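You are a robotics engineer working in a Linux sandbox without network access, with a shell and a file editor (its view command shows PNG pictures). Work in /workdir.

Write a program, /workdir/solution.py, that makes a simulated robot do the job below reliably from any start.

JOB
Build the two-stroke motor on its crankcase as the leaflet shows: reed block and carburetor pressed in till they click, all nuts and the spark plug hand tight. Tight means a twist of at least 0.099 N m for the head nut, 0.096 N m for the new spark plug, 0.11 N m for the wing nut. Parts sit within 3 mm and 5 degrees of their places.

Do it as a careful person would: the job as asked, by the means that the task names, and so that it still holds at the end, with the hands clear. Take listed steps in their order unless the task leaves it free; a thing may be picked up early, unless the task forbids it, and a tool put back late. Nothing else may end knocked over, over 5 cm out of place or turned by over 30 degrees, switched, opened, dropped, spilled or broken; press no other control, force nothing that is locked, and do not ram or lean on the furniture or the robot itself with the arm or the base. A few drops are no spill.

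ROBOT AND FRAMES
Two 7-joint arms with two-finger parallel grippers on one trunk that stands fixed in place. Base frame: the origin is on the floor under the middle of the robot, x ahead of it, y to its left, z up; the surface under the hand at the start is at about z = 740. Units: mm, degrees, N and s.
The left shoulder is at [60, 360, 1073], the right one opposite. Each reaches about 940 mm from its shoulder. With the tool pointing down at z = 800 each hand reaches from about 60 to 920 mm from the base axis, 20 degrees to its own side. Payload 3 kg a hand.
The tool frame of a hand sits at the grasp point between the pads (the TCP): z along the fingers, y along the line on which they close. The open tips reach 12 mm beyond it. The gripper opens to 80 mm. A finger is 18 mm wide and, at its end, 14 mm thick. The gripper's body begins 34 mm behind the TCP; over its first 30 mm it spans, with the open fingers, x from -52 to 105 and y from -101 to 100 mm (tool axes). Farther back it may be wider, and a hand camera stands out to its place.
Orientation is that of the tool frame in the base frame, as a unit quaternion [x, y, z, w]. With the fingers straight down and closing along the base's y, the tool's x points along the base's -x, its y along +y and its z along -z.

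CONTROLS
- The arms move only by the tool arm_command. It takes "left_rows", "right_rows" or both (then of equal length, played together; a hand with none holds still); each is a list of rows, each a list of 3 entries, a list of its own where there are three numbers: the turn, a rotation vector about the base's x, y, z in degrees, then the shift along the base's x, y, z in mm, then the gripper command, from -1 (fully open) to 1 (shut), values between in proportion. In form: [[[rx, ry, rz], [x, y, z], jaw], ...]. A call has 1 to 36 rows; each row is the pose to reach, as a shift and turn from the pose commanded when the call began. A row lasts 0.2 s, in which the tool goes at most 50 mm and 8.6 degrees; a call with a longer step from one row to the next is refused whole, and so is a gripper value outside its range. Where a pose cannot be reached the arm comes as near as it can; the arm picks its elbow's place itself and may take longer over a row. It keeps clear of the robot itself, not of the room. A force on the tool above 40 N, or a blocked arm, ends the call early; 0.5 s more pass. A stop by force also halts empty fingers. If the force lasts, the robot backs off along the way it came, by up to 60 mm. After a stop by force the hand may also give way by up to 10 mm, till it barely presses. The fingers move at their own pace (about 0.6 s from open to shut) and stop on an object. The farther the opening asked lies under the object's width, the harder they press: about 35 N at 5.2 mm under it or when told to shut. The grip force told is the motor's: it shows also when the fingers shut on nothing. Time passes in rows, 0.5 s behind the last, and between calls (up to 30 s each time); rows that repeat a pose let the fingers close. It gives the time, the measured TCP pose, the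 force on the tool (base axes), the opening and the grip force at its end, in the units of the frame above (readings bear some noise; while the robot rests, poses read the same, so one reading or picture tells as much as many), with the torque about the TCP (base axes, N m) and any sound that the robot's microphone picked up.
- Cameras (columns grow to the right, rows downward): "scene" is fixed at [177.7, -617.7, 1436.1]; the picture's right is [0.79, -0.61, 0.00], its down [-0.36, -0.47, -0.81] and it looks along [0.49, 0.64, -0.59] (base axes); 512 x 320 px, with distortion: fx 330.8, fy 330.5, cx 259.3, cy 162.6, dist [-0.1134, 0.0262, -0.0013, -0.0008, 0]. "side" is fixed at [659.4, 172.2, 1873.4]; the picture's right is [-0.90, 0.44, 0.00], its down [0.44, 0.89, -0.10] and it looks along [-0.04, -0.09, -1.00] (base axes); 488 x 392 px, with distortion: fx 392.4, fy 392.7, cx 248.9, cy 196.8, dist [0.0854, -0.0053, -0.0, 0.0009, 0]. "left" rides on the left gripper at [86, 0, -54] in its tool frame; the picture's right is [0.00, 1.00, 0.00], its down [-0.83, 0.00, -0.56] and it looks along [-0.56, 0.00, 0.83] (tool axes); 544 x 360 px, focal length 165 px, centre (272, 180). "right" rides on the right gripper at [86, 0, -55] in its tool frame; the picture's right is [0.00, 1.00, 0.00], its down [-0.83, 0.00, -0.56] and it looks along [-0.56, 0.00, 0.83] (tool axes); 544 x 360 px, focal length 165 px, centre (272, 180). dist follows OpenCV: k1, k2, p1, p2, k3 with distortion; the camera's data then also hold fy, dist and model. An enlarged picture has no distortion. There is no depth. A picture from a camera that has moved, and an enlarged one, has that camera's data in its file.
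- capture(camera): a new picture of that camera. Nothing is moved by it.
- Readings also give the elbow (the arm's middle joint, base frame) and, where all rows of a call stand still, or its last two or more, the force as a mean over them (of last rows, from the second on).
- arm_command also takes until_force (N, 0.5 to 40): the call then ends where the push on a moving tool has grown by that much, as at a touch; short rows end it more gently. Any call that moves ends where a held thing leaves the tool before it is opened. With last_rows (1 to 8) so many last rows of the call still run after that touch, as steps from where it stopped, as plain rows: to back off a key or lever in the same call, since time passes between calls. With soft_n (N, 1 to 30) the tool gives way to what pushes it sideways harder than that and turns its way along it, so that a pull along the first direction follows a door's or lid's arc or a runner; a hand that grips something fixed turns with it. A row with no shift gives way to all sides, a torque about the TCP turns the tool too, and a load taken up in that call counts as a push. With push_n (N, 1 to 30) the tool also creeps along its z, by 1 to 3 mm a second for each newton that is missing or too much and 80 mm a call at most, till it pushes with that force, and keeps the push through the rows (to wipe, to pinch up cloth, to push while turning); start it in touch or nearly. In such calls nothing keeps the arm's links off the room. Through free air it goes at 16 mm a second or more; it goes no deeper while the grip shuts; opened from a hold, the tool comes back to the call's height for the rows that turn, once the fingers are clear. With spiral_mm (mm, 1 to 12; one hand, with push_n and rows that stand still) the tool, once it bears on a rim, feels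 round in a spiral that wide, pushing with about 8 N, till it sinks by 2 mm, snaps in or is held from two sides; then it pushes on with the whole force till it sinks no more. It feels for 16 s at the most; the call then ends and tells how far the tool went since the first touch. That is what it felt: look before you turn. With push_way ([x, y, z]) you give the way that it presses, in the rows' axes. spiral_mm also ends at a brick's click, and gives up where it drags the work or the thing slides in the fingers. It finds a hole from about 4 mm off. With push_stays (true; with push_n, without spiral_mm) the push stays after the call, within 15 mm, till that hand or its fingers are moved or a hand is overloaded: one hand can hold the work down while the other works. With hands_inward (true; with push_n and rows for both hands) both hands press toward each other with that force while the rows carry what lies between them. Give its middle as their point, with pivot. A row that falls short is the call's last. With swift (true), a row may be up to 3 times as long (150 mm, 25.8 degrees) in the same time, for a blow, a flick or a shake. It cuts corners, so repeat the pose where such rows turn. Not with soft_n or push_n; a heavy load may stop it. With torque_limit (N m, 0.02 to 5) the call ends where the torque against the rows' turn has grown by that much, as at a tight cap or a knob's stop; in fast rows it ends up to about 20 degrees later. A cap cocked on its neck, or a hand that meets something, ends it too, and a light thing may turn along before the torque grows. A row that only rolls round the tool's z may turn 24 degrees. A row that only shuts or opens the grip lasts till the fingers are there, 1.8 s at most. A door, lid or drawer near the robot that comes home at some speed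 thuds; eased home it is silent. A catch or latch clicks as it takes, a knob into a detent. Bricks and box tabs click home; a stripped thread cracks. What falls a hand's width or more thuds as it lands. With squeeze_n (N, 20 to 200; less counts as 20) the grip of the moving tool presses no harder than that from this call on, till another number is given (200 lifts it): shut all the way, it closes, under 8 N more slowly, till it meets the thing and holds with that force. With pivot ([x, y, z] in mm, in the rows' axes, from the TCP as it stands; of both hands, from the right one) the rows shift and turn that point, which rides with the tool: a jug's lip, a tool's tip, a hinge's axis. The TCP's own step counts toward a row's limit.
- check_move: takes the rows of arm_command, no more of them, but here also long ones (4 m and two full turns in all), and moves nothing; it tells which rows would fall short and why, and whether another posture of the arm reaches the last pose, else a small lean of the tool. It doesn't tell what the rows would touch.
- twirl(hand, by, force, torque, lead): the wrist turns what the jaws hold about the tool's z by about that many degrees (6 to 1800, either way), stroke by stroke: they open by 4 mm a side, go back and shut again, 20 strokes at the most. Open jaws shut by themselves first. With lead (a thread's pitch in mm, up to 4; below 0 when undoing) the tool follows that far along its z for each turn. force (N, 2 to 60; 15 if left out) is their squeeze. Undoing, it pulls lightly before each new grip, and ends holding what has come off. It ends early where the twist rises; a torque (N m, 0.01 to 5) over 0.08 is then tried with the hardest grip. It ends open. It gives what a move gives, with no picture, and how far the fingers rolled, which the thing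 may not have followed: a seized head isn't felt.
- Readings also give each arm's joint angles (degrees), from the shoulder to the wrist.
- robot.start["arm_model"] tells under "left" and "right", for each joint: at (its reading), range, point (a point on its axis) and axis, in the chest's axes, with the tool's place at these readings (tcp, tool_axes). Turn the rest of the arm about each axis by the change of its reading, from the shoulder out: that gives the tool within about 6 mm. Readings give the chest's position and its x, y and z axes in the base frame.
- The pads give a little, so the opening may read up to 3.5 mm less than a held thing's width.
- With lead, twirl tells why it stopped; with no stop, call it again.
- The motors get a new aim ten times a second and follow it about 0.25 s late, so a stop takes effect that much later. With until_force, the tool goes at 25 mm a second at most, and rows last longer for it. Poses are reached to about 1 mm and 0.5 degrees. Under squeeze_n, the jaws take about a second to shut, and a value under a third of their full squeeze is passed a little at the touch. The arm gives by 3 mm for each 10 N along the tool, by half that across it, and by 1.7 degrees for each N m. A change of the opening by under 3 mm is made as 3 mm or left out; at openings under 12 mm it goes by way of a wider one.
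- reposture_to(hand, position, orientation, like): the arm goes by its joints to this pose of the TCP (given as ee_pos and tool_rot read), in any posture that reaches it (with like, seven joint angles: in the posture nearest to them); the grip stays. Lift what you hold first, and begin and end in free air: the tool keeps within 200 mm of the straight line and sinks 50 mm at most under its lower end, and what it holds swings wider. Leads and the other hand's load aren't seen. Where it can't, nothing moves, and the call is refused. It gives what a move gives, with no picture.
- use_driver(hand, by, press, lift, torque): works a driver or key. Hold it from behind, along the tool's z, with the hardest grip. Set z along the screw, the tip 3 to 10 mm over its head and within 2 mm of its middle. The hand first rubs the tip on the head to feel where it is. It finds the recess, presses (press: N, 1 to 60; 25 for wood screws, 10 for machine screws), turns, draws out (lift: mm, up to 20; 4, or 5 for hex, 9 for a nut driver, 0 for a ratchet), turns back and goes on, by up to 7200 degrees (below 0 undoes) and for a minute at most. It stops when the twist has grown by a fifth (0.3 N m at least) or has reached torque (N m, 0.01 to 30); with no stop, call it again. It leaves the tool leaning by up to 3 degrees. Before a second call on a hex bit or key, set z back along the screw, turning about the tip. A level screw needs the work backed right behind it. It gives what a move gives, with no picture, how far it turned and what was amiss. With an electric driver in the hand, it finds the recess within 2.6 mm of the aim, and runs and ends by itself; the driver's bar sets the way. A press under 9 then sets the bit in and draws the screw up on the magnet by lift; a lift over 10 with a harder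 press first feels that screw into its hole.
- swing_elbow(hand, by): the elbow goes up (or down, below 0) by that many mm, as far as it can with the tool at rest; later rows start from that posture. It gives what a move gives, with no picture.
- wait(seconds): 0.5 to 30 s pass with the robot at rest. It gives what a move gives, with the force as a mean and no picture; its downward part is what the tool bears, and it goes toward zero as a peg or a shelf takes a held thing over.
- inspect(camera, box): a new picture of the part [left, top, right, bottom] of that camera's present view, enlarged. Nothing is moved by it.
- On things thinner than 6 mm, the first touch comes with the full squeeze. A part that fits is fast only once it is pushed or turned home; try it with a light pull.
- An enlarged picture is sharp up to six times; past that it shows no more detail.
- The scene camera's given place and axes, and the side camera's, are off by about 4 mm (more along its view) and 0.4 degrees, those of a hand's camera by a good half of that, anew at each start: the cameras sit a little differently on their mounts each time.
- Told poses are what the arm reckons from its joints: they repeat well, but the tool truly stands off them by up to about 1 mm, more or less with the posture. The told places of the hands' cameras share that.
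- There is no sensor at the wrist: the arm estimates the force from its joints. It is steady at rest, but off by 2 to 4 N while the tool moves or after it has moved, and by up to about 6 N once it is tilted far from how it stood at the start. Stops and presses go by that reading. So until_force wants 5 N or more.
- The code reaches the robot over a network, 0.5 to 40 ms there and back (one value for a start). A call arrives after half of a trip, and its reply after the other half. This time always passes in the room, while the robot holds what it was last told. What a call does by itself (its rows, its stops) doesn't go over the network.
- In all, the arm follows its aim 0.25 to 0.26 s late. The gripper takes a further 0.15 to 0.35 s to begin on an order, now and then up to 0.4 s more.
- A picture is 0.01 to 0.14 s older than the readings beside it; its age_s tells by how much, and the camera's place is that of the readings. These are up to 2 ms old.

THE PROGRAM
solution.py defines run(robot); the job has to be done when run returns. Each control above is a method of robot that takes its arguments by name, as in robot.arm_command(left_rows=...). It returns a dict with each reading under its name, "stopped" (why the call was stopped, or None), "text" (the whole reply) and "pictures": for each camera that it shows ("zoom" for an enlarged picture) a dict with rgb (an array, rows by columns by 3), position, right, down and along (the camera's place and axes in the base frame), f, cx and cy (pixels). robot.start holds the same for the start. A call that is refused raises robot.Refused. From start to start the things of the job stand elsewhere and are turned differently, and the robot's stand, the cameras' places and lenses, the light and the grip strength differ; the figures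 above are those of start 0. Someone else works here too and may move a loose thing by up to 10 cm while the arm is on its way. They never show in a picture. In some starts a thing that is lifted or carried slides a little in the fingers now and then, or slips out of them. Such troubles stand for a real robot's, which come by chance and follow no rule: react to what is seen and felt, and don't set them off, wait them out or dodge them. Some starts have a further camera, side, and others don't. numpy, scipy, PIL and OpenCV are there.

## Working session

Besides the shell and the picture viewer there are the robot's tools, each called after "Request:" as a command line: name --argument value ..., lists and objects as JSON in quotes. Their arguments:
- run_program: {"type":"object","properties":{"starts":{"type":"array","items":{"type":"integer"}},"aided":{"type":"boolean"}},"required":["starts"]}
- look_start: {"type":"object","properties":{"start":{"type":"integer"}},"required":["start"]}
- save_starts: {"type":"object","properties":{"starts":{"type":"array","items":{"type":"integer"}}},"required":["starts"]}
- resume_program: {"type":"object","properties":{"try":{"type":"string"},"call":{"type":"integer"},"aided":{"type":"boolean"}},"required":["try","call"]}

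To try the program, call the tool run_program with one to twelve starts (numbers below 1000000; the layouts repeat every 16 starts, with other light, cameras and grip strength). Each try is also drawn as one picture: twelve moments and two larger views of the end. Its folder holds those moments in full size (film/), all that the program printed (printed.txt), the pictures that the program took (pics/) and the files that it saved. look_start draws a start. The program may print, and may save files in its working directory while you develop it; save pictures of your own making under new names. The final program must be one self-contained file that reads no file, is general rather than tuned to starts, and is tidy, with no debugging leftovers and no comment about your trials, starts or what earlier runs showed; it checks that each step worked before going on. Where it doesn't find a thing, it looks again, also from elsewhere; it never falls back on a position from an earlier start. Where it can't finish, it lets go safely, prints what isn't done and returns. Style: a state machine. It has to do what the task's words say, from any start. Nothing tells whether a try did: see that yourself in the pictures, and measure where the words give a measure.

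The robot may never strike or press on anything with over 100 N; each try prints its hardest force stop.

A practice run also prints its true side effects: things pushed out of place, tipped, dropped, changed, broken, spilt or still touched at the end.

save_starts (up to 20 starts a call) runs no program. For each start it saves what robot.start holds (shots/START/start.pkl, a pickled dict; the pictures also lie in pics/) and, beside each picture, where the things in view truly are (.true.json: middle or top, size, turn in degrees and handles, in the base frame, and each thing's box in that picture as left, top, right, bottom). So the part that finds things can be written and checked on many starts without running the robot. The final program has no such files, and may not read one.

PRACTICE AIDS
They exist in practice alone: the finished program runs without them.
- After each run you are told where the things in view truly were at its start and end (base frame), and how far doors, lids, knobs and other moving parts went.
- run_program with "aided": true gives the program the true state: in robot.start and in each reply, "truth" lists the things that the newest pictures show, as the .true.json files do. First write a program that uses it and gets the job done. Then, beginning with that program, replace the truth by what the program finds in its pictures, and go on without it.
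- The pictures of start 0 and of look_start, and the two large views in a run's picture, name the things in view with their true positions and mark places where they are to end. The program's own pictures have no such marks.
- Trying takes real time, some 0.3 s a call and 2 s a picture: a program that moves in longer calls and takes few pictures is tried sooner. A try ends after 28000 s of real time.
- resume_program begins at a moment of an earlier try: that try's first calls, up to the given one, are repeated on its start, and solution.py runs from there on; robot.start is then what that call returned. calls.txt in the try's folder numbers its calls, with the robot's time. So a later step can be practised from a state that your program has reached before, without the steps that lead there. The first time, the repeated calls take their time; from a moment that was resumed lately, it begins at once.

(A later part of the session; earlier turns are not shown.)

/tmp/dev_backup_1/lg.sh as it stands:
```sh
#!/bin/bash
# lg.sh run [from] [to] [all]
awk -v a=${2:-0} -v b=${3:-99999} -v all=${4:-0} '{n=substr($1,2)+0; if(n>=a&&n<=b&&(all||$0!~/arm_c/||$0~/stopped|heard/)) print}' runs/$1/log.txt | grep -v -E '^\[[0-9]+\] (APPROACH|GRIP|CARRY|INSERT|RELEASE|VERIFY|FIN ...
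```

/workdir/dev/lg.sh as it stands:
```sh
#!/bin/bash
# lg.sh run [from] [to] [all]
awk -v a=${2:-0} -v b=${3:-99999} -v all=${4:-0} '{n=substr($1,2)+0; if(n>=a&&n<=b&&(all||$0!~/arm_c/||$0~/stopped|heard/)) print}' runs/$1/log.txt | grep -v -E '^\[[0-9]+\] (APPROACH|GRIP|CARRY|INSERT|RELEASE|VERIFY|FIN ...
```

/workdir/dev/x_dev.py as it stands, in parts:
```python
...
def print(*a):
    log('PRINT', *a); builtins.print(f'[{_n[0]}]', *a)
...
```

Request:
run_program --starts '[4,5,6,13]' --aided true

```text
start 4: the program ran to its end; ended at 1672 s after 639 calls; force stops 0; side effects: none; picture: runs/043_start4/film.png
truly, at the start (base frame, mm): base gasket middle [713.0, 404.0, 761.0], turned -91.0 degrees; finned cylinder middle [809.0, 272.0, 766.0], turned -95.0 degrees; head gasket middle [711.0, 284.0, 761.0], turned -91.0 degrees; cylinder head middle [829.0, 413.0, 754.0], turned -75.0 degrees; head washer middle [641.0, 420.0, 760.0], turned -91.0 degrees; head washer middle [640.0, 370.0, 760.0], turned -91.0 degrees; head washer middle [640.0, 320.0, 760.0], turned -91.0 degrees; head washer middle [639.0, 270.0, 760.0], turned -91.0 degrees; filter dish middle [728.0, -165.0, 745.0], turned -89.0 degrees; pleated filter middle [715.0, -236.0, 754.0], turned -81.0 degrees; filter cover middle [748.0, -352.0, 745.0], turned -77.0 degrees; head nut middle [609.0, -23.0, 746.0], turned -65.0 degrees; head nut middle [602.0, -147.0, 746.0], turned -108.0 degrees; head nut middle [552.0, -158.0, 746.0], turned -61.0 degrees; head nut middle [582.0, -297.0, 746.0], turned -66.0 degrees; new spark plug middle [911.0, -184.0, 789.0], turned -111.0 degrees
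truly, at the end (base frame, mm): base gasket middle [735.0, 80.0, 821.0], turned -90.0 degrees; finned cylinder middle [735.0, 88.0, 848.0], turned -90.0 degrees; head gasket middle [734.0, 80.0, 874.0], turned -90.0 degrees; cylinder head middle [735.0, 80.0, 889.0], turned -90.0 degrees; filter dish middle [736.0, -22.0, 888.0], turned -90.0 degrees; pleated filter middle [736.0, -22.0, 900.0], turned -69.0 degrees; filter cover middle [735.0, -23.0, 912.0], turned -5.0 degrees; head nut middle [755.0, 107.0, 909.0], turned -91.0 degrees; head nut middle [755.0, 53.0, 909.0], turned -99.0 degrees; head nut middle [715.0, 107.0, 909.0], turned -29.0 degrees; head nut middle [715.0, 53.0, 909.0], turned -49.0 degrees; new spark plug middle [735.0, 80.0, 926.0], turned -132.0 degrees; reed block middle [735.0, -22.0, 820.0], turned -91.0 degrees; small carburetor middle [736.0, -37.0, 879.0], turned -89.0 degrees; wing nut middle [735.0, -22.0, 926.0], turned 118.0 degrees
[639] The motor is built.

start 5: the program ran to its end; ended at 5046 s after 3229 calls; force stops 0; side effects: none; picture: runs/043_start5/film.png
truly, at the start (base frame, mm): base gasket middle [688.0, 171.0, 761.0], turned -92.0 degrees; finned cylinder middle [815.0, 56.0, 766.0], turned -112.0 degrees; head gasket middle [685.0, 51.0, 761.0], turned -92.0 degrees; cylinder head middle [851.0, 176.0, 754.0], turned -89.0 degrees; head washer middle [617.0, 188.0, 760.0], turned -92.0 degrees; head washer middle [615.0, 138.0, 760.0], turned -92.0 degrees; head washer middle [614.0, 88.0, 760.0], turned -92.0 degrees; head washer middle [612.0, 38.0, 760.0], turned -92.0 degrees; filter dish middle [851.0, -267.0, 745.0], turned -105.0 degrees; pleated filter middle [748.0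, -466.0, 754.0], turned -60.0 degrees; filter cover middle [754.0, -549.0, 745.0], turned -103.0 degrees; head nut middle [757.0, -374.0, 746.0], turned -72.0 degrees; head nut middle [683.0, -313.0, 746.0], turned -63.0 degrees; head nut middle [643.0, -368.0, 746.0], turned -38.0 degrees; head nut middle [612.0, -501.0, 746.0], turned -35.0 degrees; new spark plug middle [856.0, -392.0, 789.0], turned -65.0 degrees
truly, at the end (base frame, mm): base gasket middle [735.0, -119.0, 821.0], turned -90.0 degrees; finned cylinder middle [735.0, -112.0, 848.0], turned -90.0 degrees; head gasket middle [735.0, -120.0, 874.0], turned -90.0 degrees; cylinder head middle [735.0, -120.0, 889.0], turned -90.0 degrees; filter dish middle [735.0, -222.0, 889.0], turned 107.0 degrees; pleated filter middle [736.0, -221.0, 900.0], turned -33.0 degrees; filter cover middle [736.0, -222.0, 912.0], turned -82.0 degrees; head nut middle [755.0, -147.0, 909.0], turned -53.0 degrees; head nut middle [715.0, -147.0, 909.0], turned -120.0 degrees; head nut middle [715.0, -93.0, 909.0], turned -57.0 degrees; head nut middle [755.0, -93.0, 909.0], turned -1.0 degrees; new spark plug middle [735.0, -120.0, 926.0], turned 150.0 degrees; reed block middle [735.0, -222.0, 821.0], turned 92.0 degrees; small carburetor middle [736.0, -236.0, 879.0], turned -88.0 degrees; wing nut middle [735.0, -222.0, 926.0], turned 98.0 degrees
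[362] reed block: the grip missed it
[3227] Not done: wing nut

start 6: the program ran to its end; ended at 1667 s after 652 calls; force stops 0; side effects: none; picture: runs/043_start6/film.png
truly, at the start (base frame, mm): base gasket middle [676.0, 389.0, 761.0], turned -75.0 degrees; finned cylinder middle [821.0, 212.0, 766.0], turned -99.0 degrees; head gasket middle [706.0, 273.0, 761.0], turned -75.0 degrees; cylinder head middle [860.0, 356.0, 754.0], turned -85.0 degrees; head washer middle [615.0, 337.0, 760.0], turned -75.0 degrees; head washer middle [628.0, 289.0, 760.0], turned -75.0 degrees; head washer middle [641.0, 240.0, 760.0], turned -75.0 degrees; filter dish middle [770.0, -127.0, 745.0], turned -78.0 degrees; pleated filter middle [790.0, -216.0, 754.0], turned -80.0 degrees; filter cover middle [737.0, -356.0, 745.0], turned -96.0 degrees; head nut middle [630.0, -110.0, 746.0], turned -108.0 degrees; head nut middle [556.0, -66.0, 746.0], turned -38.0 degrees; head nut middle [709.0, -250.0, 746.0], turned -82.0 degrees; head nut middle [627.0, -188.0, 746.0], turned -62.0 degrees; new spark plug middle [899.0, -150.0, 789.0], turned -102.0 degrees; reed block middle [885.0, -214.0, 766.0], turned -102.0 degrees
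truly, at the end (base frame, mm): base gasket middle [735.0, 80.0, 821.0], turned -90.0 degrees; finned cylinder middle [735.0, 88.0, 848.0], turned -90.0 degrees; head gasket middle [735.0, 80.0, 874.0], turned -90.0 degrees; cylinder head middle [735.0, 80.0, 889.0], turned -90.0 degrees; filter dish middle [735.0, -21.0, 888.0], turned -127.0 degrees; pleated filter middle [735.0, -22.0, 900.0], turned -69.0 degrees; filter cover middle [735.0, -22.0, 912.0], turned -41.0 degrees; head nut middle [715.0, 107.0, 909.0], turned -152.0 degrees; head nut middle [755.0, 53.0, 909.0], turned -38.0 degrees; head nut middle [715.0, 53.0, 909.0], turned -105.0 degrees; head nut middle [755.0, 107.0, 909.0], turned -33.0 degrees; new spark plug middle [735.0, 80.0, 926.0], turned -133.0 degrees; reed block middle [735.0, -22.0, 821.0], turned -92.0 degrees; small carburetor middle [735.0, -36.0, 879.0], turned -92.0 degrees; wing nut middle [735.0, -22.0, 926.0], turned 118.0 degrees
[652] The motor is built.

start 13: the program ran to its end; ended at 1985 s after 805 calls; force stops 0; side effects: none; picture: runs/043_start13/film.png
truly, at the start (base frame, mm): base gasket middle [689.0, 420.0, 761.0], turned -96.0 degrees; finned cylinder middle [826.0, 219.0, 766.0], turned -106.0 degrees; head gasket middle [676.0, 301.0, 761.0], turned -96.0 degrees; cylinder head middle [809.0, 405.0, 754.0], turned -63.0 degrees; head washer middle [619.0, 443.0, 760.0], turned -96.0 degrees; head washer middle [613.0, 393.0, 760.0], turned -96.0 degrees; head washer middle [608.0, 343.0, 760.0], turned -96.0 degrees; head washer middle [603.0, 293.0, 760.0], turned -96.0 degrees; filter dish middle [761.0, -122.0, 745.0], turned -86.0 degrees; pleated filter middle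 [787.0, -265.0, 754.0], turned -81.0 degrees; filter cover middle [815.0, -366.0, 745.0], turned -88.0 degrees; head nut middle [628.0, -62.0, 746.0], turned -83.0 degrees; head nut middle [683.0, -125.0, 746.0], turned -67.0 degrees; head nut middle [569.0, -87.0, 746.0], turned -70.0 degrees; head nut middle [700.0, -311.0, 746.0], turned -40.0 degrees; new spark plug middle [913.0, -166.0, 789.0], turned -80.0 degrees
truly, at the end (base frame, mm): base gasket middle [735.0, 80.0, 821.0], turned -90.0 degrees; finned cylinder middle [735.0, 88.0, 848.0], turned -90.0 degrees; head gasket middle [735.0, 80.0, 874.0], turned -90.0 degrees; cylinder head middle [735.0, 80.0, 889.0], turned -90.0 degrees; head washer middle [715.0, 53.0, 901.0], turned 2.0 degrees; head washer middle [756.0, 107.0, 901.0], turned 8.0 degrees; head washer middle [715.0, 107.0, 901.0], turned -21.0 degrees; head washer middle [755.0, 53.0, 901.0], turned -36.0 degrees; filter dish middle [735.0, -22.0, 888.0], turned -71.0 degrees; pleated filter middle [736.0, -21.0, 900.0], turned -70.0 degrees; filter cover middle [735.0, -22.0, 912.0], turned 12.0 degrees; head nut middle [755.0, 53.0, 909.0], turned -98.0 degrees; head nut middle [755.0, 107.0, 909.0], turned -32.0 degrees; head nut middle [715.0, 107.0, 909.0], turned -27.0 degrees; head nut middle [715.0, 53.0, 909.0], turned -45.0 degrees; new spark plug middle [735.0, 80.0, 926.0], turned -105.0 degrees
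[375] reed block: the grip missed it
[402] reed block: the grip missed it
[431] reed block: the grip missed it
[460] reed block: the grip missed it
[532] filter dish: it isn't between the fingers
[805] The motor is built.
```

```bash
cd /workdir; grep -nE "twirl|heard|turned by|RUN_DOWN|TIGHTEN|PRESS_HOME" runs/043_start5/log.txt | sed -E 's/ +/ /g; s/F \[.*\] gap/gap/' | awk -F'[][]' '$2>540' | cut -c1-200 | head -50
```

```text
849:[541] NOTE turned by 117.11 lag -1.35
861:[551] NOTE turned by 179.7 lag -1.05
871:[559] NOTE turned by 180.8 lag -1.85
881:[567] NOTE turned by 180.23 lag -2.08
891:[575] NOTE turned by 179.77 lag -1.85
901:[583] NOTE turned by 179.68 lag -1.53
911:[591] NOTE turned by 180.54 lag -2.06
921:[599] NOTE turned by 179.66 lag -1.72
931:[607] NOTE turned by 179.23 lag -0.95
941:[615] NOTE turned by 180.52 lag -1.46
951:[623] NOTE turned by 181.1 lag -2.57
961:[631] NOTE turned by 179.28 lag -1.85
970:[638] NOTE turned by 104.01 lag 3.38
971:[638] TIGHTEN wing nut 18
984:[649] twirl r 0 {'by': 24.0, 'force': 15, 'torque': 0.16} [736.0, -222.0, 935.0] gap 47.0 0.0 t 1738.2 fingers rolled: 24.0 strokes: 1
998:[660] twirl r 0 {'by': 24.0, 'force': 15, 'torque': 0.16} [735.9, -221.7, 935.0] gap 47.0 0.1 t 1751.6 fingers rolled: 24.0 strokes: 1
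1013:[672] twirl r 0 {'by': 24.0, 'force': 15, 'torque': 0.16} [735.5, -221.3, 934.6] gap 47.0 0.0 t 1765.9 fingers rolled: 24.0 strokes: 1
1030:[686] twirl r 0 {'by': 24.0, 'force': 15, 'torque': 0.16} [735.6, -222.0, 934.7] gap 46.3 0.0 t 1782.5 heard: pop fingers rolled: 24.0 strokes: 1
1042:[692] PRESS_HOME wing nut 18
1047:[697] arm_c r 4 [734.2, -220.8, 940.3] gap 37.9 0.1 t 1805.4 heard: snap
1057:[702] RUN_DOWN wing nut 18
1058:[702] TIGHTEN wing nut 18
1071:[713] twirl r 0 {'by': 24.0, 'force': 15, 'torque': 0.16} [735.0, -221.6, 934.4] gap 47.2 0.2 t 1829.3 fingers rolled: 24.0 strokes: 1
1086:[725] twirl r 0 {'by': 24.0, 'force': 15, 'torque': 0.16} [734.8, -221.1, 934.6] gap 21.0 5.4 t 1841.3 heard: pop fingers rolled: 24.0 strokes: 1 stopped: it has come off its thread and is still 
1098:[731] PRESS_HOME wing nut 18
1102:[735] arm_c r 31 {'until_force': 25} [736.7, -221.0, 929.1] gap 37.9 0.5 t 1864.3 heard: snap stopped in row 29 (right hand): the force on the tool changed by as much as was asked; the commanded 
1113:[741] RUN_DOWN wing nut 18
1114:[741] TIGHTEN wing nut 18
1131:[756] twirl r 0 {'by': 24.0, 'force': 15, 'torque': 0.16} [735.5, -221.6, 934.8] gap 46.6 0.0 t 1893.0 fingers rolled: 24.0 strokes: 1
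1144:[766] twirl r 0 {'by': 24.0, 'force': 15, 'torque': 0.16} [735.0, -221.6, 934.6] gap 46.9 0.0 t 1906.0 fingers rolled: 24.0 strokes: 1
1157:[776] twirl r 0 {'by': 24.0, 'force': 15, 'torque': 0.16} [735.4, -221.2, 934.5] gap 46.6 0.2 t 1918.5 fingers rolled: 24.0 strokes: 1
1173:[789] twirl r 0 {'by': 24.0, 'force': 15, 'torque': 0.16} [735.1, -221.4, 934.5] gap 46.8 0.0 t 1933.9 fingers rolled: 24.0 strokes: 1
1187:[800] twirl r 0 {'by': 24.0, 'force': 15, 'torque': 0.16} [734.8, -222.0, 934.1] gap 46.8 0.1 t 1947.8 heard: pop fingers rolled: 24.0 strokes: 1
1199:[806] PRESS_HOME wing nut 18
1203:[810] arm_c r 31 {'until_force': 25} [736.6, -221.8, 928.9] gap 37.7 0.1 t 1970.4 heard: snap stopped in row 29 (right hand): the force on the tool changed by as much as was asked; the commanded 
1214:[816] RUN_DOWN wing nut 18
1215:[816] TIGHTEN wing nut 18
1230:[829] twirl r 0 {'by': 24.0, 'force': 15, 'torque': 0.16} [735.3, -221.2, 934.5] gap 46.3 0.1 t 1997.2 fingers rolled: 24.0 strokes: 1
1247:[843] twirl r 0 {'by': 24.0, 'force': 15, 'torque': 0.16} [735.1, -221.4, 934.2] gap 46.5 0.1 t 2013.6 fingers rolled: 24.0 strokes: 1
1260:[853] twirl r 0 {'by': 24.0, 'force': 15, 'torque': 0.16} [735.3, -221.2, 934.4] gap 46.5 0.0 t 2026.4 fingers rolled: 24.0 strokes: 1
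1273:[863] twirl r 0 {'by': 24.0, 'force': 15, 'torque': 0.16} [735.2, -221.7, 934.7] gap 46.3 0.1 t 2039.6 fingers rolled: 24.0 strokes: 1
1292:[879] twirl r 0 {'by': 24.0, 'force': 15, 'torque': 0.16} [735.2, -221.8, 933.9] gap 46.5 0.1 t 2057.3 fingers rolled: 24.0 strokes: 1
1305:[889] twirl r 0 {'by': 24.0, 'force': 15, 'torque': 0.16} [735.0, -221.5, 934.7] gap 46.5 0.0 t 2070.7 fingers rolled: 24.0 strokes: 1
1318:[899] twirl r 0 {'by': 24.0, 'force': 15, 'torque': 0.16} [735.0, -221.4, 934.5] gap 46.5 0.1 t 2083.3 fingers rolled: 24.0 strokes: 1
1335:[913] twirl r 0 {'by': 24.0, 'force': 15, 'torque': 0.16} [735.4, -221.2, 934.7] gap 46.3 0.1 t 2100.1 fingers rolled: 24.0 strokes: 1
1348:[923] twirl r 0 {'by': 24.0, 'force': 15, 'torque': 0.16} [735.5, -221.4, 934.7] gap 46.5 0.1 t 2113.3 fingers rolled: 24.0 strokes: 1
1365:[937] twirl r 0 {'by': 24.0, 'force': 15, 'torque': 0.16} [735.1, -221.6, 934.7] gap 46.5 0.0 t 2129.1 fingers rolled: 24.0 strokes: 1
1377:[943] RUN_DOWN wing nut 18
1378:[943] TIGHTEN wing nut 18
1391:[954] twirl r 0 {'by': 24.0, 'force': 15, 'torque': 0.16} [735.1, -221.5, 934.3] gap 46.3 0.2 t 2153.8 fingers rolled: 24.0 strokes: 1
```

```bash
cd /workdir; W=200 dev/lg.sh 043_start13 345 380 1 | grep -v TRUTH;  W=200 dev/lg.sh 043_start13 381 540 0 | grep -E "plan|PRINT|heard"; W=200 dev/lg.sh 043_start5 352 363 1
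```

```text
[345] twirl l 0 {'by': 1800, 'force': 15, 'torque': 0.16, 'lead': 1.0} [735.1, 79.2, 928.1] F [2.9, 1.5, 0.9] M [-0.19, 0.35, 0.06] gap 25.5 0.0 t 1165.2 fingers rolled: 1050.0 strokes: 7
[346] twirl l 0 {'by': 1800, 'force': 15, 'torque': 0.16, 'lead': 1.0} [735.1, 79.1, 927.9] F [1.7, 1.0, 0.0] M [-0.26, 0.28, 0.01] gap 25.5 0.1 t 1209.4 fingers rolled: 365.0 strokes: 5 stopped: the 
[347] arm_c l 1 [735.1, 79.1, 927.9] F [1.7, 1.2, 0.0] M [-0.26, 0.29, 0.03] gap 25.5 0.0 t 1210.1 
[348] arm_c l 5 [734.9, 79.2, 972.5] F [1.7, 2.2, -1.1] M [-0.28, 0.33, 0.02] gap 25.5 0.0 t 1211.6 
[349] arm_c l 1 [735.1, 79.3, 973.0] F [1.7, 2.0, -1.0] M [-0.26, 0.29, 0.04] gap 79.8 0.0 t 1213.1 
[350] fit 102 seen_on_guide PLUG (734.93,79.02,902.98) y-14.7 t0.2 moved [0.05 0.18 0.02 0.09 0.13 26.99] [0.63]
[350] NOTE verify [0. 0.19 0.02] [0.06 0.14 0.33] 0.63
[350] CHOOSE reed block 13
[350] plan right 83 (925.23,-229.56,765.51) y-78.7 t0.0 hold (0.00,0.00,25.48) y-105.0 t40.0 rock 0.0 yaw 225 rel 0.0 spot (534.83,0.00,759.96) y-90.0 t0.0 reed block 30.8
[351] arm_c l 15 [390.1, 329.5, 1113.4] F [2.9, 1.9, -0.9] M [-0.19, 0.39, 0.14] gap 79.8 0.0 t 1218.3 
[352] arm_c r 30 [925.2, -229.3, 865.8] F [-0.5, -0.2, 0.7] M [-0.06, 0.4, 0.45] gap 79.8 0.1 t 1225.1 
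[353] fit 103 approach REED (924.52,-231.28,765.50) y-79.3 t0.0 moved [0.36 -0.65 -0. -0. 0. -0.59] [0.71]
[354] arm_c r 1 [925.0, -229.3, 865.6] F [-0.6, -0.3, 1.0] M [0.01, 0.48, 0.43] gap 42.9 0.1 t 1226.3 
[355] arm_c r 2 [924.6, -231.2, 825.6] F [-0.4, -0.2, 0.0] M [0.1, 0.28, 0.34] gap 42.9 0.0 t 1227.4 
[356] arm_c r 9 {'until_force': 10} [924.3, -231.3, 790.9] F [0.3, -1.2, 1.6] M [0.01, 0.12, 0.55] gap 42.9 0.1 t 1229.7 
[357] fit 104 grip REED (924.79,-231.24,766.02) y-79.3 t0.0 moved [0.27 0.05 0.51 -0. -0. 0.01] [0.66]
[358] arm_c r 1 {'until_force': 8} [925.7, -231.6, 790.5] F [-0.1, -0.9, 1.2] M [-0.04, 0.28, 0.49] gap 42.9 0.2 t 1230.5 
[359] fit 105 grip REED (925.04,-230.99,765.80) y-79.4 t0.0 moved [0.26 0.24 -0.22 -0. -0. -0.13] [0.64]
[360] arm_c r 1 {'squeeze_n': 20} [926.3, -230.3, 791.1] F [-0.3, 0.0, 1.1] M [-0.05, 0.33, 0.2] gap 24.3 27.1 t 1233.3 
[360] NOTE before [-15.9 -0.22 18.72] plan [-16.38 0. 19.52]
[361] arm_c r 5 [926.3, -229.9, 816.4] F [0.4, -0.9, -0.6] M [0.01, 0.25, 0.19] gap 28.2 22.5 t 1234.8 
[362] fit 106 study_hold FLANGE (925.42,-229.62,791.31) y-77.4 t0.8 moved [-0.46 -0.13 -0.43 0.52 -0.37 2.51] [0.82]
[362] NOTE held [-16.52 0.17 18.77] slid [-0.62 0.17 0.04] [2.04 0.32 -1.57] 0.82
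[363] arm_c r 24 [534.4, -0.5, 820.0] F [0.7, -0.9, 0.9] M [0.21, -0.18, 0.04] gap 28.2 22.7 t 1240.4 
[364] fit 107 study_hold FLANGE (535.44,0.57,794.75) y135.1 t0.1 moved [0.07 0.07 -0.05 0.01 0.21 0.05] [0.84]
[364] NOTE held [-16.63 0.2 18.75] slid [-0.11 0.03 -0.02] [-0.05 0.19 -0.11] 0.84
[364] SET_DOWN reed block 13
[365] arm_c r 1 [534.1, -0.5, 809.3] F [0.8, -1.7, 0.8] M [0.01, 0.29, 0.19] gap 28.2 21.7 t 1241.3 
[366] arm_c r 19 {'until_force': 6} [534.4, -0.4, 784.9] F [1.5, -0.6, 1.4] M [0.1, 0.04, 0.34] gap 28.2 22.2 t 1245.8 stopped in row 19 (right hand): the force on the tool changed by as much as was a
[367] arm_c r 1 [534.4, -0.4, 784.8] F [1.2, -0.4, 1.2] M [0.13, 0.08, 0.34] gap 43.2 0.1 t 1246.9 
[368] arm_c r 4 [534.2, -0.4, 824.3] F [0.8, -1.3, 1.7] M [0.1, 0.07, -0.03] gap 43.2 0.1 t 1248.2 
[368] CHOOSE reed block 13
[368] plan right 6 (535.01,0.36,759.96) y135.2 t0.0 hold (0.00,0.00,13.50) y0.0 t0.0 rock 0.0 yaw 180 rel 0.0 spot False reed block 35.8
[369] arm_c r 17 [534.9, 0.4, 848.7] F [-1.0, -1.0, 0.6] M [0.14, 0.1, 0.11] gap 80.1 0.1 t 1253.8 
[370] fit 108 approach REED (536.24,0.31,759.94) y135.2 t0.0 moved [0.15 -0.05 -0.03 -0. 0. -0.01] [0.69]
[371] arm_c r 1 [534.9, 0.3, 848.8] F [-0.9, -1.0, 0.6] M [0.13, 0.11, 0.1] gap 50.1 0.1 t 1256.0 
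[372] arm_c r 3 [536.3, 0.3, 808.5] F [0.8, -0.5, 2.5] M [0.01, 0.09, 0.27] gap 47.1 0.1 t 1257.1 
[373] arm_c r 9 {'until_force': 10} [536.1, 0.1, 773.4] F [0.3, -0.4, 0.3] M [0.1, 0.23, 0.37] gap 47.1 0.0 t 1259.4 
[374] fit 109 grip REED (535.99,0.86,759.02) y135.3 t0.0 moved [-0.25 0.55 -0.92 -0. -0. 0.04] [0.57]
[375] arm_c r 1 {'squeeze_n': 200.0} [536.1, -0.0, 773.0] F [0.2, -0.6, 0.3] M [0.03, 0.22, 0.29] gap 22.5 34.9 t 1260.8 
[375] PRINT reed block: the grip missed it
[375] RECOVER reed block 13
[378] arm_c r 1 [536.1, -0.0, 773.0] F [0.1, -0.6, 0.4] M [0.04, 0.2, 0.31] gap 47.7 0.0 t 1262.0 
[379] arm_c r 4 [535.9, -0.1, 822.8] F [0.6, -0.7, 0.4] M [-0.05, 0.23, 0.18] gap 47.7 0.2 t 1263.3 
[379] SURVEY reed block 13
[380] arm_c r 25 [686.7, -280.6, 1056.0] F [0.0, -0.2, 1.1] M [0.06, 0.22, 0.28] gap 79.5 0.1 t 1268.9 
[394] plan right 10 (535.99,0.86,759.02) y135.3 t0.0 hold (0.00,0.00,13.50) y180.0 t0.0 rock 0.0 yaw 0 rel 0.0 spot False reed block 35.8
[402] PRINT reed block: the grip missed it
[421] plan right 41 (535.71,0.67,759.16) y135.2 t0.0 hold (0.00,0.00,16.39) y180.0 t30.0 rock 0.0 yaw 180 rel 0.0 spot False reed block 35.8
[431] PRINT reed block: the grip missed it
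[450] plan right 41 (535.47,0.95,759.88) y135.8 t0.0 hold (0.00,0.00,16.39) y0.0 t30.0 rock 0.0 yaw 0 rel 0.0 spot False reed block 35.8
[460] PRINT reed block: the grip missed it
[479] plan right 46 (534.77,-1.05,759.57) y-43.9 t0.0 hold (0.00,0.00,22.50) y30.0 t0.0 rock 0.0 yaw 180 rel 0.0 spot False reed block 30.8
[487] NOTE before [-0.06 -0.16 23.15] plan [0. 0. 22.5]
[498] arm_c r 31 {'until_force': 25} [734.9, -21.8, 842.4] F [-0.8, 0.7, 3.3] M [0.04, 0.41, 0.39] gap 28.2 21.7 t 1513.9 heard: snap stopped in row 26 (right hand): the force on the tool changed by a
[502] plan right 83 (938.07,-299.81,765.76) y-78.8 t0.0 hold (0.00,0.00,58.99) y105.0 t35.0 rock 0.0 yaw 0 rel 0.0 spot False carburetor 4.6
[511] NOTE before [34.8 0.41 47.71] plan [33.84 0. 48.32]
[522] arm_c r 31 {'until_force': 25} [736.3, -21.7, 899.4] F [1.5, -1.1, 1.0] M [-0.01, -0.02, 0.31] gap 4.2 35.0 t 1549.9 heard: snap stopped in row 25 (right hand): the force on the tool changed by 
[526] plan right 13 (760.91,-120.78,739.60) y0.0 t0.0 hold (0.00,0.00,14.00) y75.0 t0.0 rock 0.0 yaw 45 rel 0.0 spot False filter dish 56
[532] PRINT filter dish: it isn't between the fingers
[352] arm_c r 1 [735.4, -119.6, 928.4] F [0.7, -0.3, 0.7] M [-0.03, 0.31, 0.03] gap 25.3 0.1 t 1242.8 
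[353] arm_c r 5 [735.3, -120.2, 973.1] F [1.3, 0.5, -1.3] M [-0.08, 0.1, 0.16] gap 25.3 0.1 t 1244.4 
[354] arm_c r 1 [735.3, -120.3, 973.4] F [1.2, 0.6, -1.0] M [-0.07, 0.16, 0.08] gap 79.9 0.0 t 1245.7 
[355] fit 99 seen_on_guide PLUG (735.64,-119.38,902.42) y-120.2 t0.1 moved [0.2 -0.12 -0.5 -0.01 0.17 26.71] [0.63]
[355] NOTE verify [0.01 0.23 -0.5 ] [-0.04 0.16 0.04] 0.63
[355] TRUTH ('new spark plug', [735.0, -120.0, 926.0], 150.0, 0, [893.0, 959.0])
[355] CHOOSE reed block 13
[355] plan right 49 (885.48,-450.81,765.85) y-64.6 t0.0 hold (0.00,0.00,16.39) y180.0 t30.0 rock 0.0 yaw 180 rel 0.0 spot False reed block 35.8
[356] arm_c r 13 [885.6, -450.3, 857.2] F [1.1, -0.8, 0.5] M [-0.07, 0.2, -0.07] gap 79.9 0.0 t 1250.6 
[357] fit 100 approach REED (884.89,-451.14,765.82) y-64.8 t0.0 moved [0.49 -0.34 -0.03 -0. -0. -0.27] [0.7]
[358] arm_c r 1 [885.4, -450.6, 857.2] F [1.3, -0.7, 1.0] M [0.02, 0.22, -0.12] gap 48.0 0.1 t 1252.1 
[359] arm_c r 3 [885.8, -451.0, 817.9] F [1.0, 1.1, 0.3] M [-0.11, 0.19, -0.13] gap 48.0 0.1 t 1253.5 
[360] arm_c r 9 {'until_force': 10} [884.6, -451.0, 781.6] F [1.2, 0.7, 3.1] M [0.23, 0.31, -0.01] gap 48.0 0.0 t 1255.8 
[361] fit 101 grip REED (885.08,-450.56,765.79) y-64.7 t0.0 moved [0.19 0.58 -0.03 -0. -0. 0.11] [0.68]
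[362] arm_c r 1 {'squeeze_n': 200.0} [884.6, -451.0, 782.0] F [1.0, 0.5, 2.3] M [0.25, 0.25, -0.06] gap 22.5 35.1 t 1258.3 
[362] PRINT reed block: the grip missed it
[362] RECOVER reed block 13
[363] TRUTH ('reed block', [884.0, -451.0, 767.0], -65.0, 1, [746.0, 787.0]) ('parts block', [890.0, -462.0, 753.0], -65.0, 0, [740.0, 766.0])
```

```bash
cd /workdir; grep -E "NOTE wing|twirl|TRUTH" runs/043_start5/log.txt | awk -F'[][]' '$2>636 && $2<900' | sed -E "s/\('head nut'[^)]*\)//g; s/ +/ /g; s/F \[.*\] gap/gap/; s/\{.*\}//; s/, \[[0-9., ]*\]\)/)/g; s/\.0//g" | cut -c1-230 | head -60; for s in 4 6; do grep -E "plan .*reed" runs/043_start$s/log.txt | cut -c1-200; grep -E "twirl|heard" runs/043_start$s/log.txt | tail -9 | sed -E 's/ +/ /g; s/F \[.*\] gap/gap/; s/\{.*\}//' | cut -c1-170; done; ls runs/043_start13/pics | grep -E "^37[5-8]"
```

```text
[638] NOTE wing nut [-0.74 -0.42 0.25] 48.76 0.33
[641] NOTE wing nut [ 0.28 -0.27 0.19] 37.33 0.5
[644] NOTE wing nut [ 0.24 -0.26 0.15] 37.29 0.58
[649] twirl r 0  [736, -222, 935] gap 47 0 t 1738.2 fingers rolled: 24 strokes: 1
[650] TRUTH ('filter cover', [736, -221, 912], -58, 0) ('reed block', [735, -222, 820], 91, 0) ('small carburetor', [735, -236, 879], -89, 0) ('wing nut', [735, -222, 926], -167, 0)
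[651] NOTE wing nut [ 05 -0.55 -07] 13.21 0.54
[654] NOTE wing nut [ 0.3 -0.5 -09] 13.21 0.54
[660] twirl r 0  [735.9, -221.7, 935] gap 47 0.1 t 1751.6 fingers rolled: 24 strokes: 1
[661] TRUTH ('filter cover', [736, -221, 912], -59, 0) ('reed block', [735, -222, 820], 91, 0) ('small carburetor', [735, -236, 879], -89, 0)
[662] NOTE wing nut [-04 -0.72 -02] -9.98 0.5
[665] NOTE wing nut [-02 -0.29 -02] -108 0.51
[672] twirl r 0  [735.5, -221.3, 934.6] gap 47 0 t 1765.9 fingers rolled: 24 strokes: 1
[673] TRUTH ('filter cover', [736, -221, 912], -60, 0) ('reed block', [735, -222, 820], 91, 0) ('small carburetor', [735, -236, 879], -89, 0)
[674] NOTE wing nut [-0.26 -0.69 -06] -33.46 0.56
[677] NOTE wing nut [-0.25 -0.69 -0.12] -33.52 0.56
[686] twirl r 0  [735.6, -222, 934.7] gap 46.3 0 t 1782.5 heard: pop fingers rolled: 24 strokes: 1
[687] TRUTH ('filter cover', [736, -222, 912], -60, 0) ('reed block', [735, -222, 820], 91, 0) ('small carburetor', [735, -236, 879], -89, 0) ('wing nut', [735, -222, 926], 139, 0)
[692] TRUTH ('wing nut', [735, -222, 926], 139, 0)
[702] TRUTH ('wing nut', [735, -222, 926], 139, 0)
[705] NOTE wing nut [ 0.19 -0.57 02] -40.81 0.53
[708] NOTE wing nut [-0.3 -0.74 06] -40.58 0.53
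[713] twirl r 0  [735, -221.6, 934.4] gap 47.2 0.2 t 1829.3 fingers rolled: 24 strokes: 1
[714] TRUTH ('filter cover', [736, -221, 912], -61, 0) ('reed block', [735, -222, 821], 91, 0) ('small carburetor', [735, -236, 879], -89, 0) ('wing nut', [735, -222, 926], 134, 0)
[715] NOTE wing nut [-11 -0.66 0.37] -55.45 0.41
[718] NOTE wing nut [-0.38 -0.5 0.1 ] -46.61 0.48
[725] twirl r 0  [734.8, -221.1, 934.6] gap 21 5.4 t 1841.3 heard: pop fingers rolled: 24 strokes: 1 stopped: it has come off its thread and is still held
[726] TRUTH ('filter cover', [736, -222, 913], -60, 0) ('reed block', [735, -222, 822], 92, 0) ('small carburetor', [736, -236, 880], -88, 0) ('wing nut', [735, -222, 927], 147, 0)
[731] TRUTH ('wing nut', [735, -222, 927], 147, 0)
[741] TRUTH ('wing nut', [735, -222, 926], 147, 0)
[744] NOTE wing nut [-04 -0.64 0. ] -336 0.55
[747] NOTE wing nut [-0.1 -0.63 08] -32.94 0.52
[756] twirl r 0  [735.5, -221.6, 934.8] gap 46.6 0 t 1893 fingers rolled: 24 strokes: 1
[757] TRUTH ('filter cover', [736, -221, 912], -61, 0) ('reed block', [735, -222, 821], 92, 0) ('small carburetor', [736, -236, 879], -88, 0) ('wing nut', [735, -222, 926], 136, 0)
[758] NOTE wing nut [-0.61 -0.65 01] -43.48 0.48
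[761] NOTE wing nut [-0.4 -0.51 -09] -43.79 0.54
[766] twirl r 0  [735, -221.6, 934.6] gap 46.9 0 t 1906 fingers rolled: 24 strokes: 1
[767] TRUTH ('filter cover', [736, -221, 912], -61, 0) ('reed block', [735, -222, 821], 92, 0) ('small carburetor', [736, -236, 879], -88, 0) ('wing nut', [735, -222, 926], 132, 0)
[768] NOTE wing nut [-0.49 -0.46 08] -47.38 0.49
[771] NOTE wing nut [-0.31 -0.71 -0.23] -47.55 0.54
[776] twirl r 0  [735.4, -221.2, 934.5] gap 46.6 0.2 t 1918.5 fingers rolled: 24 strokes: 1
[777] TRUTH ('filter cover', [736, -221, 912], -61, 0) ('reed block', [735, -222, 821], 92, 0) ('small carburetor', [736, -236, 879], -88, 0) ('wing nut', [735, -222, 926], 131, 0)
[778] NOTE wing nut [-0.66 -0.43 -02] -48.76 0.51
[781] NOTE wing nut [-0.72 -0.68 05] -48.13 0.51
[789] twirl r 0  [735.1, -221.4, 934.5] gap 46.8 0 t 1933.9 fingers rolled: 24 strokes: 1
[790] TRUTH ('filter cover', [736, -221, 912], -62, 0) ('reed block', [735, -222, 821], 92, 0) ('small carburetor', [736, -236, 879], -88, 0) ('wing nut', [735, -222, 926], 130, 0)
[791] NOTE wing nut [-0.78 -0.46 -03] -49.99 0.51
[794] NOTE wing nut [-0.41 -0.71 -0.14] -49.86 0.52
[800] twirl r 0  [734.8, -222, 934.1] gap 46.8 0.1 t 1947.8 heard: pop fingers rolled: 24 strokes: 1
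[801] TRUTH ('filter cover', [736, -221, 912], -62, 0) ('reed block', [735, -222, 820], 92, 0) ('small carburetor', [736, -236, 879], -88, 0) ('wing nut', [735, -222, 926], 129, 0)
[806] TRUTH ('wing nut', [735, -222, 926], 129, 0)
[816] TRUTH ('wing nut', [735, -222, 926], 129, 0)
[819] NOTE wing nut [ 0.15 -0.48 09] -51 0.48
[822] NOTE wing nut [-0.48 -0.51 -09] -50.88 0.51
[829] twirl r 0  [735.3, -221.2, 934.5] gap 46.3 0.1 t 1997.2 fingers rolled: 24 strokes: 1
[830] TRUTH ('filter cover', [736, -222, 912], -62, 0) ('reed block', [735, -222, 821], 92, 0) ('small carburetor', [736, -236, 879], -88, 0) ('wing nut', [735, -222, 926], 129, 0)
[831] NOTE wing nut [-0.9 -0.28 -02] -51.25 0.52
[834] NOTE wing nut [-0.51 -0.53 -06] -51.28 0.53
[843] twirl r 0  [735.1, -221.4, 934.2] gap 46.5 0.1 t 2013.6 fingers rolled: 24 strokes: 1
[844] TRUTH ('filter cover', [736, -222, 912], -62, 0) ('reed block', [735, -222, 821], 92, 0) ('small carburetor', [736, -236, 879], -88, 0) ('wing nut', [735, -222, 926], 128, 0)
[845] NOTE wing nut [-0.75 -0.25 -02] -51.92 0.52
[336]   plan right 86 (887.69,-244.05,765.43) y69.0 t0.0 hold (0.00,0.00,24.42) y-45.0 t15.0 rock 0.0 yaw 180 rel 0.0 spot False reed block 30.8
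[332] twirl l 0  [735.1, 79.0, 928.9] gap 28.2 0.1 t 1196.3 fingers rolled: 375.0 strokes: 5 stopped: the twist at the wrist rose to the torque asked for
[355] arm_c r 31  [734.8, -20.8, 843.5] gap 28.6 19.8 t 1235.3 heard: snap stopped in row 26 (right hand): the force on the tool changed by as much as was asked; the comm
[377] arm_c r 31  [735.7, -20.5, 896.9] gap 4.4 31.5 t 1269.5 heard: snap, pop stopped in row 24 (right hand): the force on the tool changed by as much as was asked; the 
[379] arm_c r 5 [736.4, -22.7, 940.4] gap 20.4 0.1 t 1272.2 heard: snap
[582] twirl r 0  [735.2, -21.5, 934.8] gap 47.3 0.1 t 1598.3 fingers rolled: 24.0 strokes: 1
[594] twirl r 0  [735.1, -21.2, 934.4] gap 47.3 0.1 t 1612.5 fingers rolled: 24.0 strokes: 1
[604] twirl r 0  [735.0, -21.1, 934.6] gap 47.3 0.1 t 1625.4 fingers rolled: 24.0 strokes: 1
[617] twirl r 0  [734.4, -21.4, 935.5] gap 47.3 0.1 t 1640.4 fingers rolled: 24.0 strokes: 1
[633] twirl r 0  [734.5, -21.4, 934.7] gap 47.3 0.2 t 1663.4 fingers rolled: 2.0 strokes: 2 stopped: the twist at the wrist rose to the torque asked for
[356]   plan right 91 (885.60,-215.19,765.26) y77.8 t0.0 hold (0.00,0.00,24.42) y-45.0 t15.0 rock 0.0 yaw 180 rel 0.0 spot False reed block 30.8
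[352] twirl l 0  [735.4, 79.5, 928.4] gap 45.3 0.1 t 1205.6 fingers rolled: 303.0 strokes: 4 stopped: the twist at the wrist rose to the torque asked for
[375] arm_c r 31  [735.5, -21.9, 843.7] gap 28.8 20.3 t 1246.3 heard: snap stopped in row 24 (right hand): the force on the tool changed by as much as was asked; the comm
[397] arm_c r 31  [735.9, -22.6, 898.1] gap 4.4 31.4 t 1279.5 heard: snap stopped in row 19 (right hand): the force on the tool changed by as much as was asked; the comma
[603] twirl r 0  [735.3, -22.4, 934.3] gap 46.9 0.1 t 1603.8 fingers rolled: 24.0 strokes: 1
[613] twirl r 0  [735.4, -22.4, 934.9] gap 30.1 18.0 t 1614.7 heard: pop fingers rolled: 24.0 strokes: 1 stopped: it has come off its thread and is still held
[614] arm_c r 1 [735.4, -22.4, 934.9] gap 42.1 0.2 t 1616.0 heard: snap
[626] twirl r 0  [735.3, -22.1, 934.6] gap 30.1 17.7 t 1628.0 fingers rolled: 24.0 strokes: 1 stopped: it has come off its thread and is still held
[636] twirl r 0  [735.3, -21.9, 934.5] gap 47.1 0.0 t 1640.7 fingers rolled: 24.0 strokes: 1
[646] twirl r 0  [734.8, -22.3, 934.2] gap 47.1 0.1 t 1658.9 fingers rolled: 1.0 strokes: 2 stopped: the twist at the wrist rose to the torque asked for
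376_zoom.json
376_zoom.png
```

```bash
cd /workdir; for r in runs/036_start*; do echo "== $r"; grep -E "PRINT" $r/log.txt | cut -c1-110 | head -8; done; ls runs/043_start5/state_5* runs/043_start13/state_5*; W=200 dev/lg.sh 043_start13 526 533 1
```

```text
== runs/036_start1
[494] PRINT Not done: stopped in row 4 (right hand): the force on the tool changed by as much as was asked; th
== runs/036_start10
[895] PRINT Not done: the wing nut doesn't come tight
== runs/036_start11
[359] PRINT spark plug: the grip missed it
[371] PRINT spark plug: not found
[561] PRINT Not done: stopped in row 4 (right hand): the force on the tool changed by as much as was asked; th
== runs/036_start13
[116] PRINT cylinder head: not where it was
[340] PRINT spark plug: not found
[371] PRINT spark plug: the grip missed it
[403] PRINT spark plug: the grip missed it
[431] PRINT spark plug: the grip missed it
[443] PRINT spark plug: not found
[510] PRINT lution.py", line 1588, in g
== runs/036_start2
[869] PRINT Not done: the wing nut doesn't come tight
== runs/036_start3
== runs/036_start5
[413] PRINT filter dish: the fingers met something: stopped in row 5 (right hand): the arm was blocked (forear
[431] PRINT filter dish: the fingers met something: stopped in row 5 (right hand): the arm was blocked (forear
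[453] PRINT filter dish: the fingers met something: stopped in row 6 (right hand): the arm was blocked (forear
[481] PRINT filter dish: the fingers met something: stopped in row 5 (right hand): the arm was blocked (forear
[503] PRINT filter dish: the fingers met something: stopped in row 6 (right hand): the arm was blocked (forear
[521] PRINT filter dish: the fingers met something: stopped in row 6 (right hand): the arm was blocked (forear
[543] PRINT filter dish: the fingers met something: stopped in row 6 (right hand): the arm was blocked (forear
[543] PRINT Not done: the fingers met something: stopped in row 6 (right hand): the arm was blocked (forearm o
== runs/036_start8
runs/043_start13/state_502.pkl
runs/043_start13/state_526.pkl
runs/043_start13/state_551.pkl
runs/043_start13/state_573.pkl
runs/043_start13/state_596.pkl
runs/043_start5/state_510.pkl
runs/043_start5/state_58.pkl
[526] fit 132 seen_on_guide CARBURETOR (734.96,-22.19,840.35) y-90.0 t0.3 moved [-0.02 0.16 -0.42 -0.25 -0.14 -0.19] [0.69]
[526] NOTE verify [-0.16 -0.02 -0.42] [-0.25 -0.14 -0.19] 0.69
[526] TRUTH
[526] CHOOSE filter dish 15
[526] plan right 13 (760.91,-120.78,739.60) y0.0 t0.0 hold (0.00,0.00,14.00) y75.0 t0.0 rock 0.0 yaw 45 rel 0.0 spot False filter dish 56
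[527] arm_c r 13 [760.3, -120.1, 828.1] F [0.9, -1.0, 0.9] M [0.1, 0.34, 0.14] gap 79.8 0.0 t 1557.9 
[528] fit 133 approach DISH (760.40,-122.19,739.58) y-0.0 t0.0 moved [-0.51 -0.21 -0.02 -0. 0. 0. ] [0.71]
[529] arm_c r 1 [760.1, -120.2, 828.1] F [0.8, -0.9, 1.3] M [0.11, 0.25, 0.19] gap 72.0 0.0 t 1558.9 
[530] arm_c r 2 [760.2, -122.1, 788.7] F [0.6, -0.4, 1.7] M [-0.1, 0.4, 0.29] gap 72.0 0.0 t 1559.8 
[531] arm_c r 9 {'until_force': 10} [760.1, -121.7, 753.5] F [0.8, 0.0, 1.5] M [-0.07, -0.04, 0.43] gap 72.0 0.1 t 1562.1 
[532] fit 134 grip DISH (760.27,-122.73,739.27) y0.0 t0.0 moved [-0.12 -0.53 -0.3 -0. -0. 0. ] [0.13]
[532] PRINT filter dish: it isn't between the fingers
[532] RECOVER filter dish 15
[533] TRUTH ('filter dish', [709.0, -173.0, 745.0], -83.0, 0, [740.0, 751.0])
```

```bash
cd /workdir; python - <<'EOF'
import cv2,glob,numpy as np
fs=['runs/043_start13/pics/376_zoom.png']+sorted(glob.glob('runs/043_start13/f*_37[04]_*.jpg'))+sorted(glob.glob('runs/043_start13/f*_5[23][0-9]_*.jpg'))[-3:]
print(fs)
ims=[cv2.resize(cv2.imread(f),(544,360))[::-1,::-1] for f in fs]
while len(ims)%3: ims.append(ims[0]*0)
cv2.imwrite('/tmp/a.png',np.vstack([np.hstack(ims[i:i+3]) for i in range(0,len(ims),3)]))
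EOF
ls runs/043_start13/pics | sed -n '100,125p' | tr '\n' ' '
```

```text
['runs/043_start13/pics/376_zoom.png', 'runs/043_start13/f108_370_approa.jpg', 'runs/043_start13/f109_374_grip.jpg', 'runs/043_start13/f132_526_seen_o.jpg', 'runs/043_start13/f133_528_approa.jpg', 'runs/043_start13/f134_532_grip.jpg']
124_zoom.png 132_zoom.json 132_zoom.png 134_zoom.json 134_zoom.png 139_zoom.json 139_zoom.png 142_zoom.json 142_zoom.png 144_zoom.json 144_zoom.png 145_zoom.json 145_zoom.png 147_zoom.json 147_zoom.png 155_zoom.json 155_zoom.png 158_zoom.json 158_zoom.png 162_zoom.json 162_zoom.png 164_zoom.json 164_zoom.png 167_zoom.json 167_zoom.png 170_zoom.json 
```

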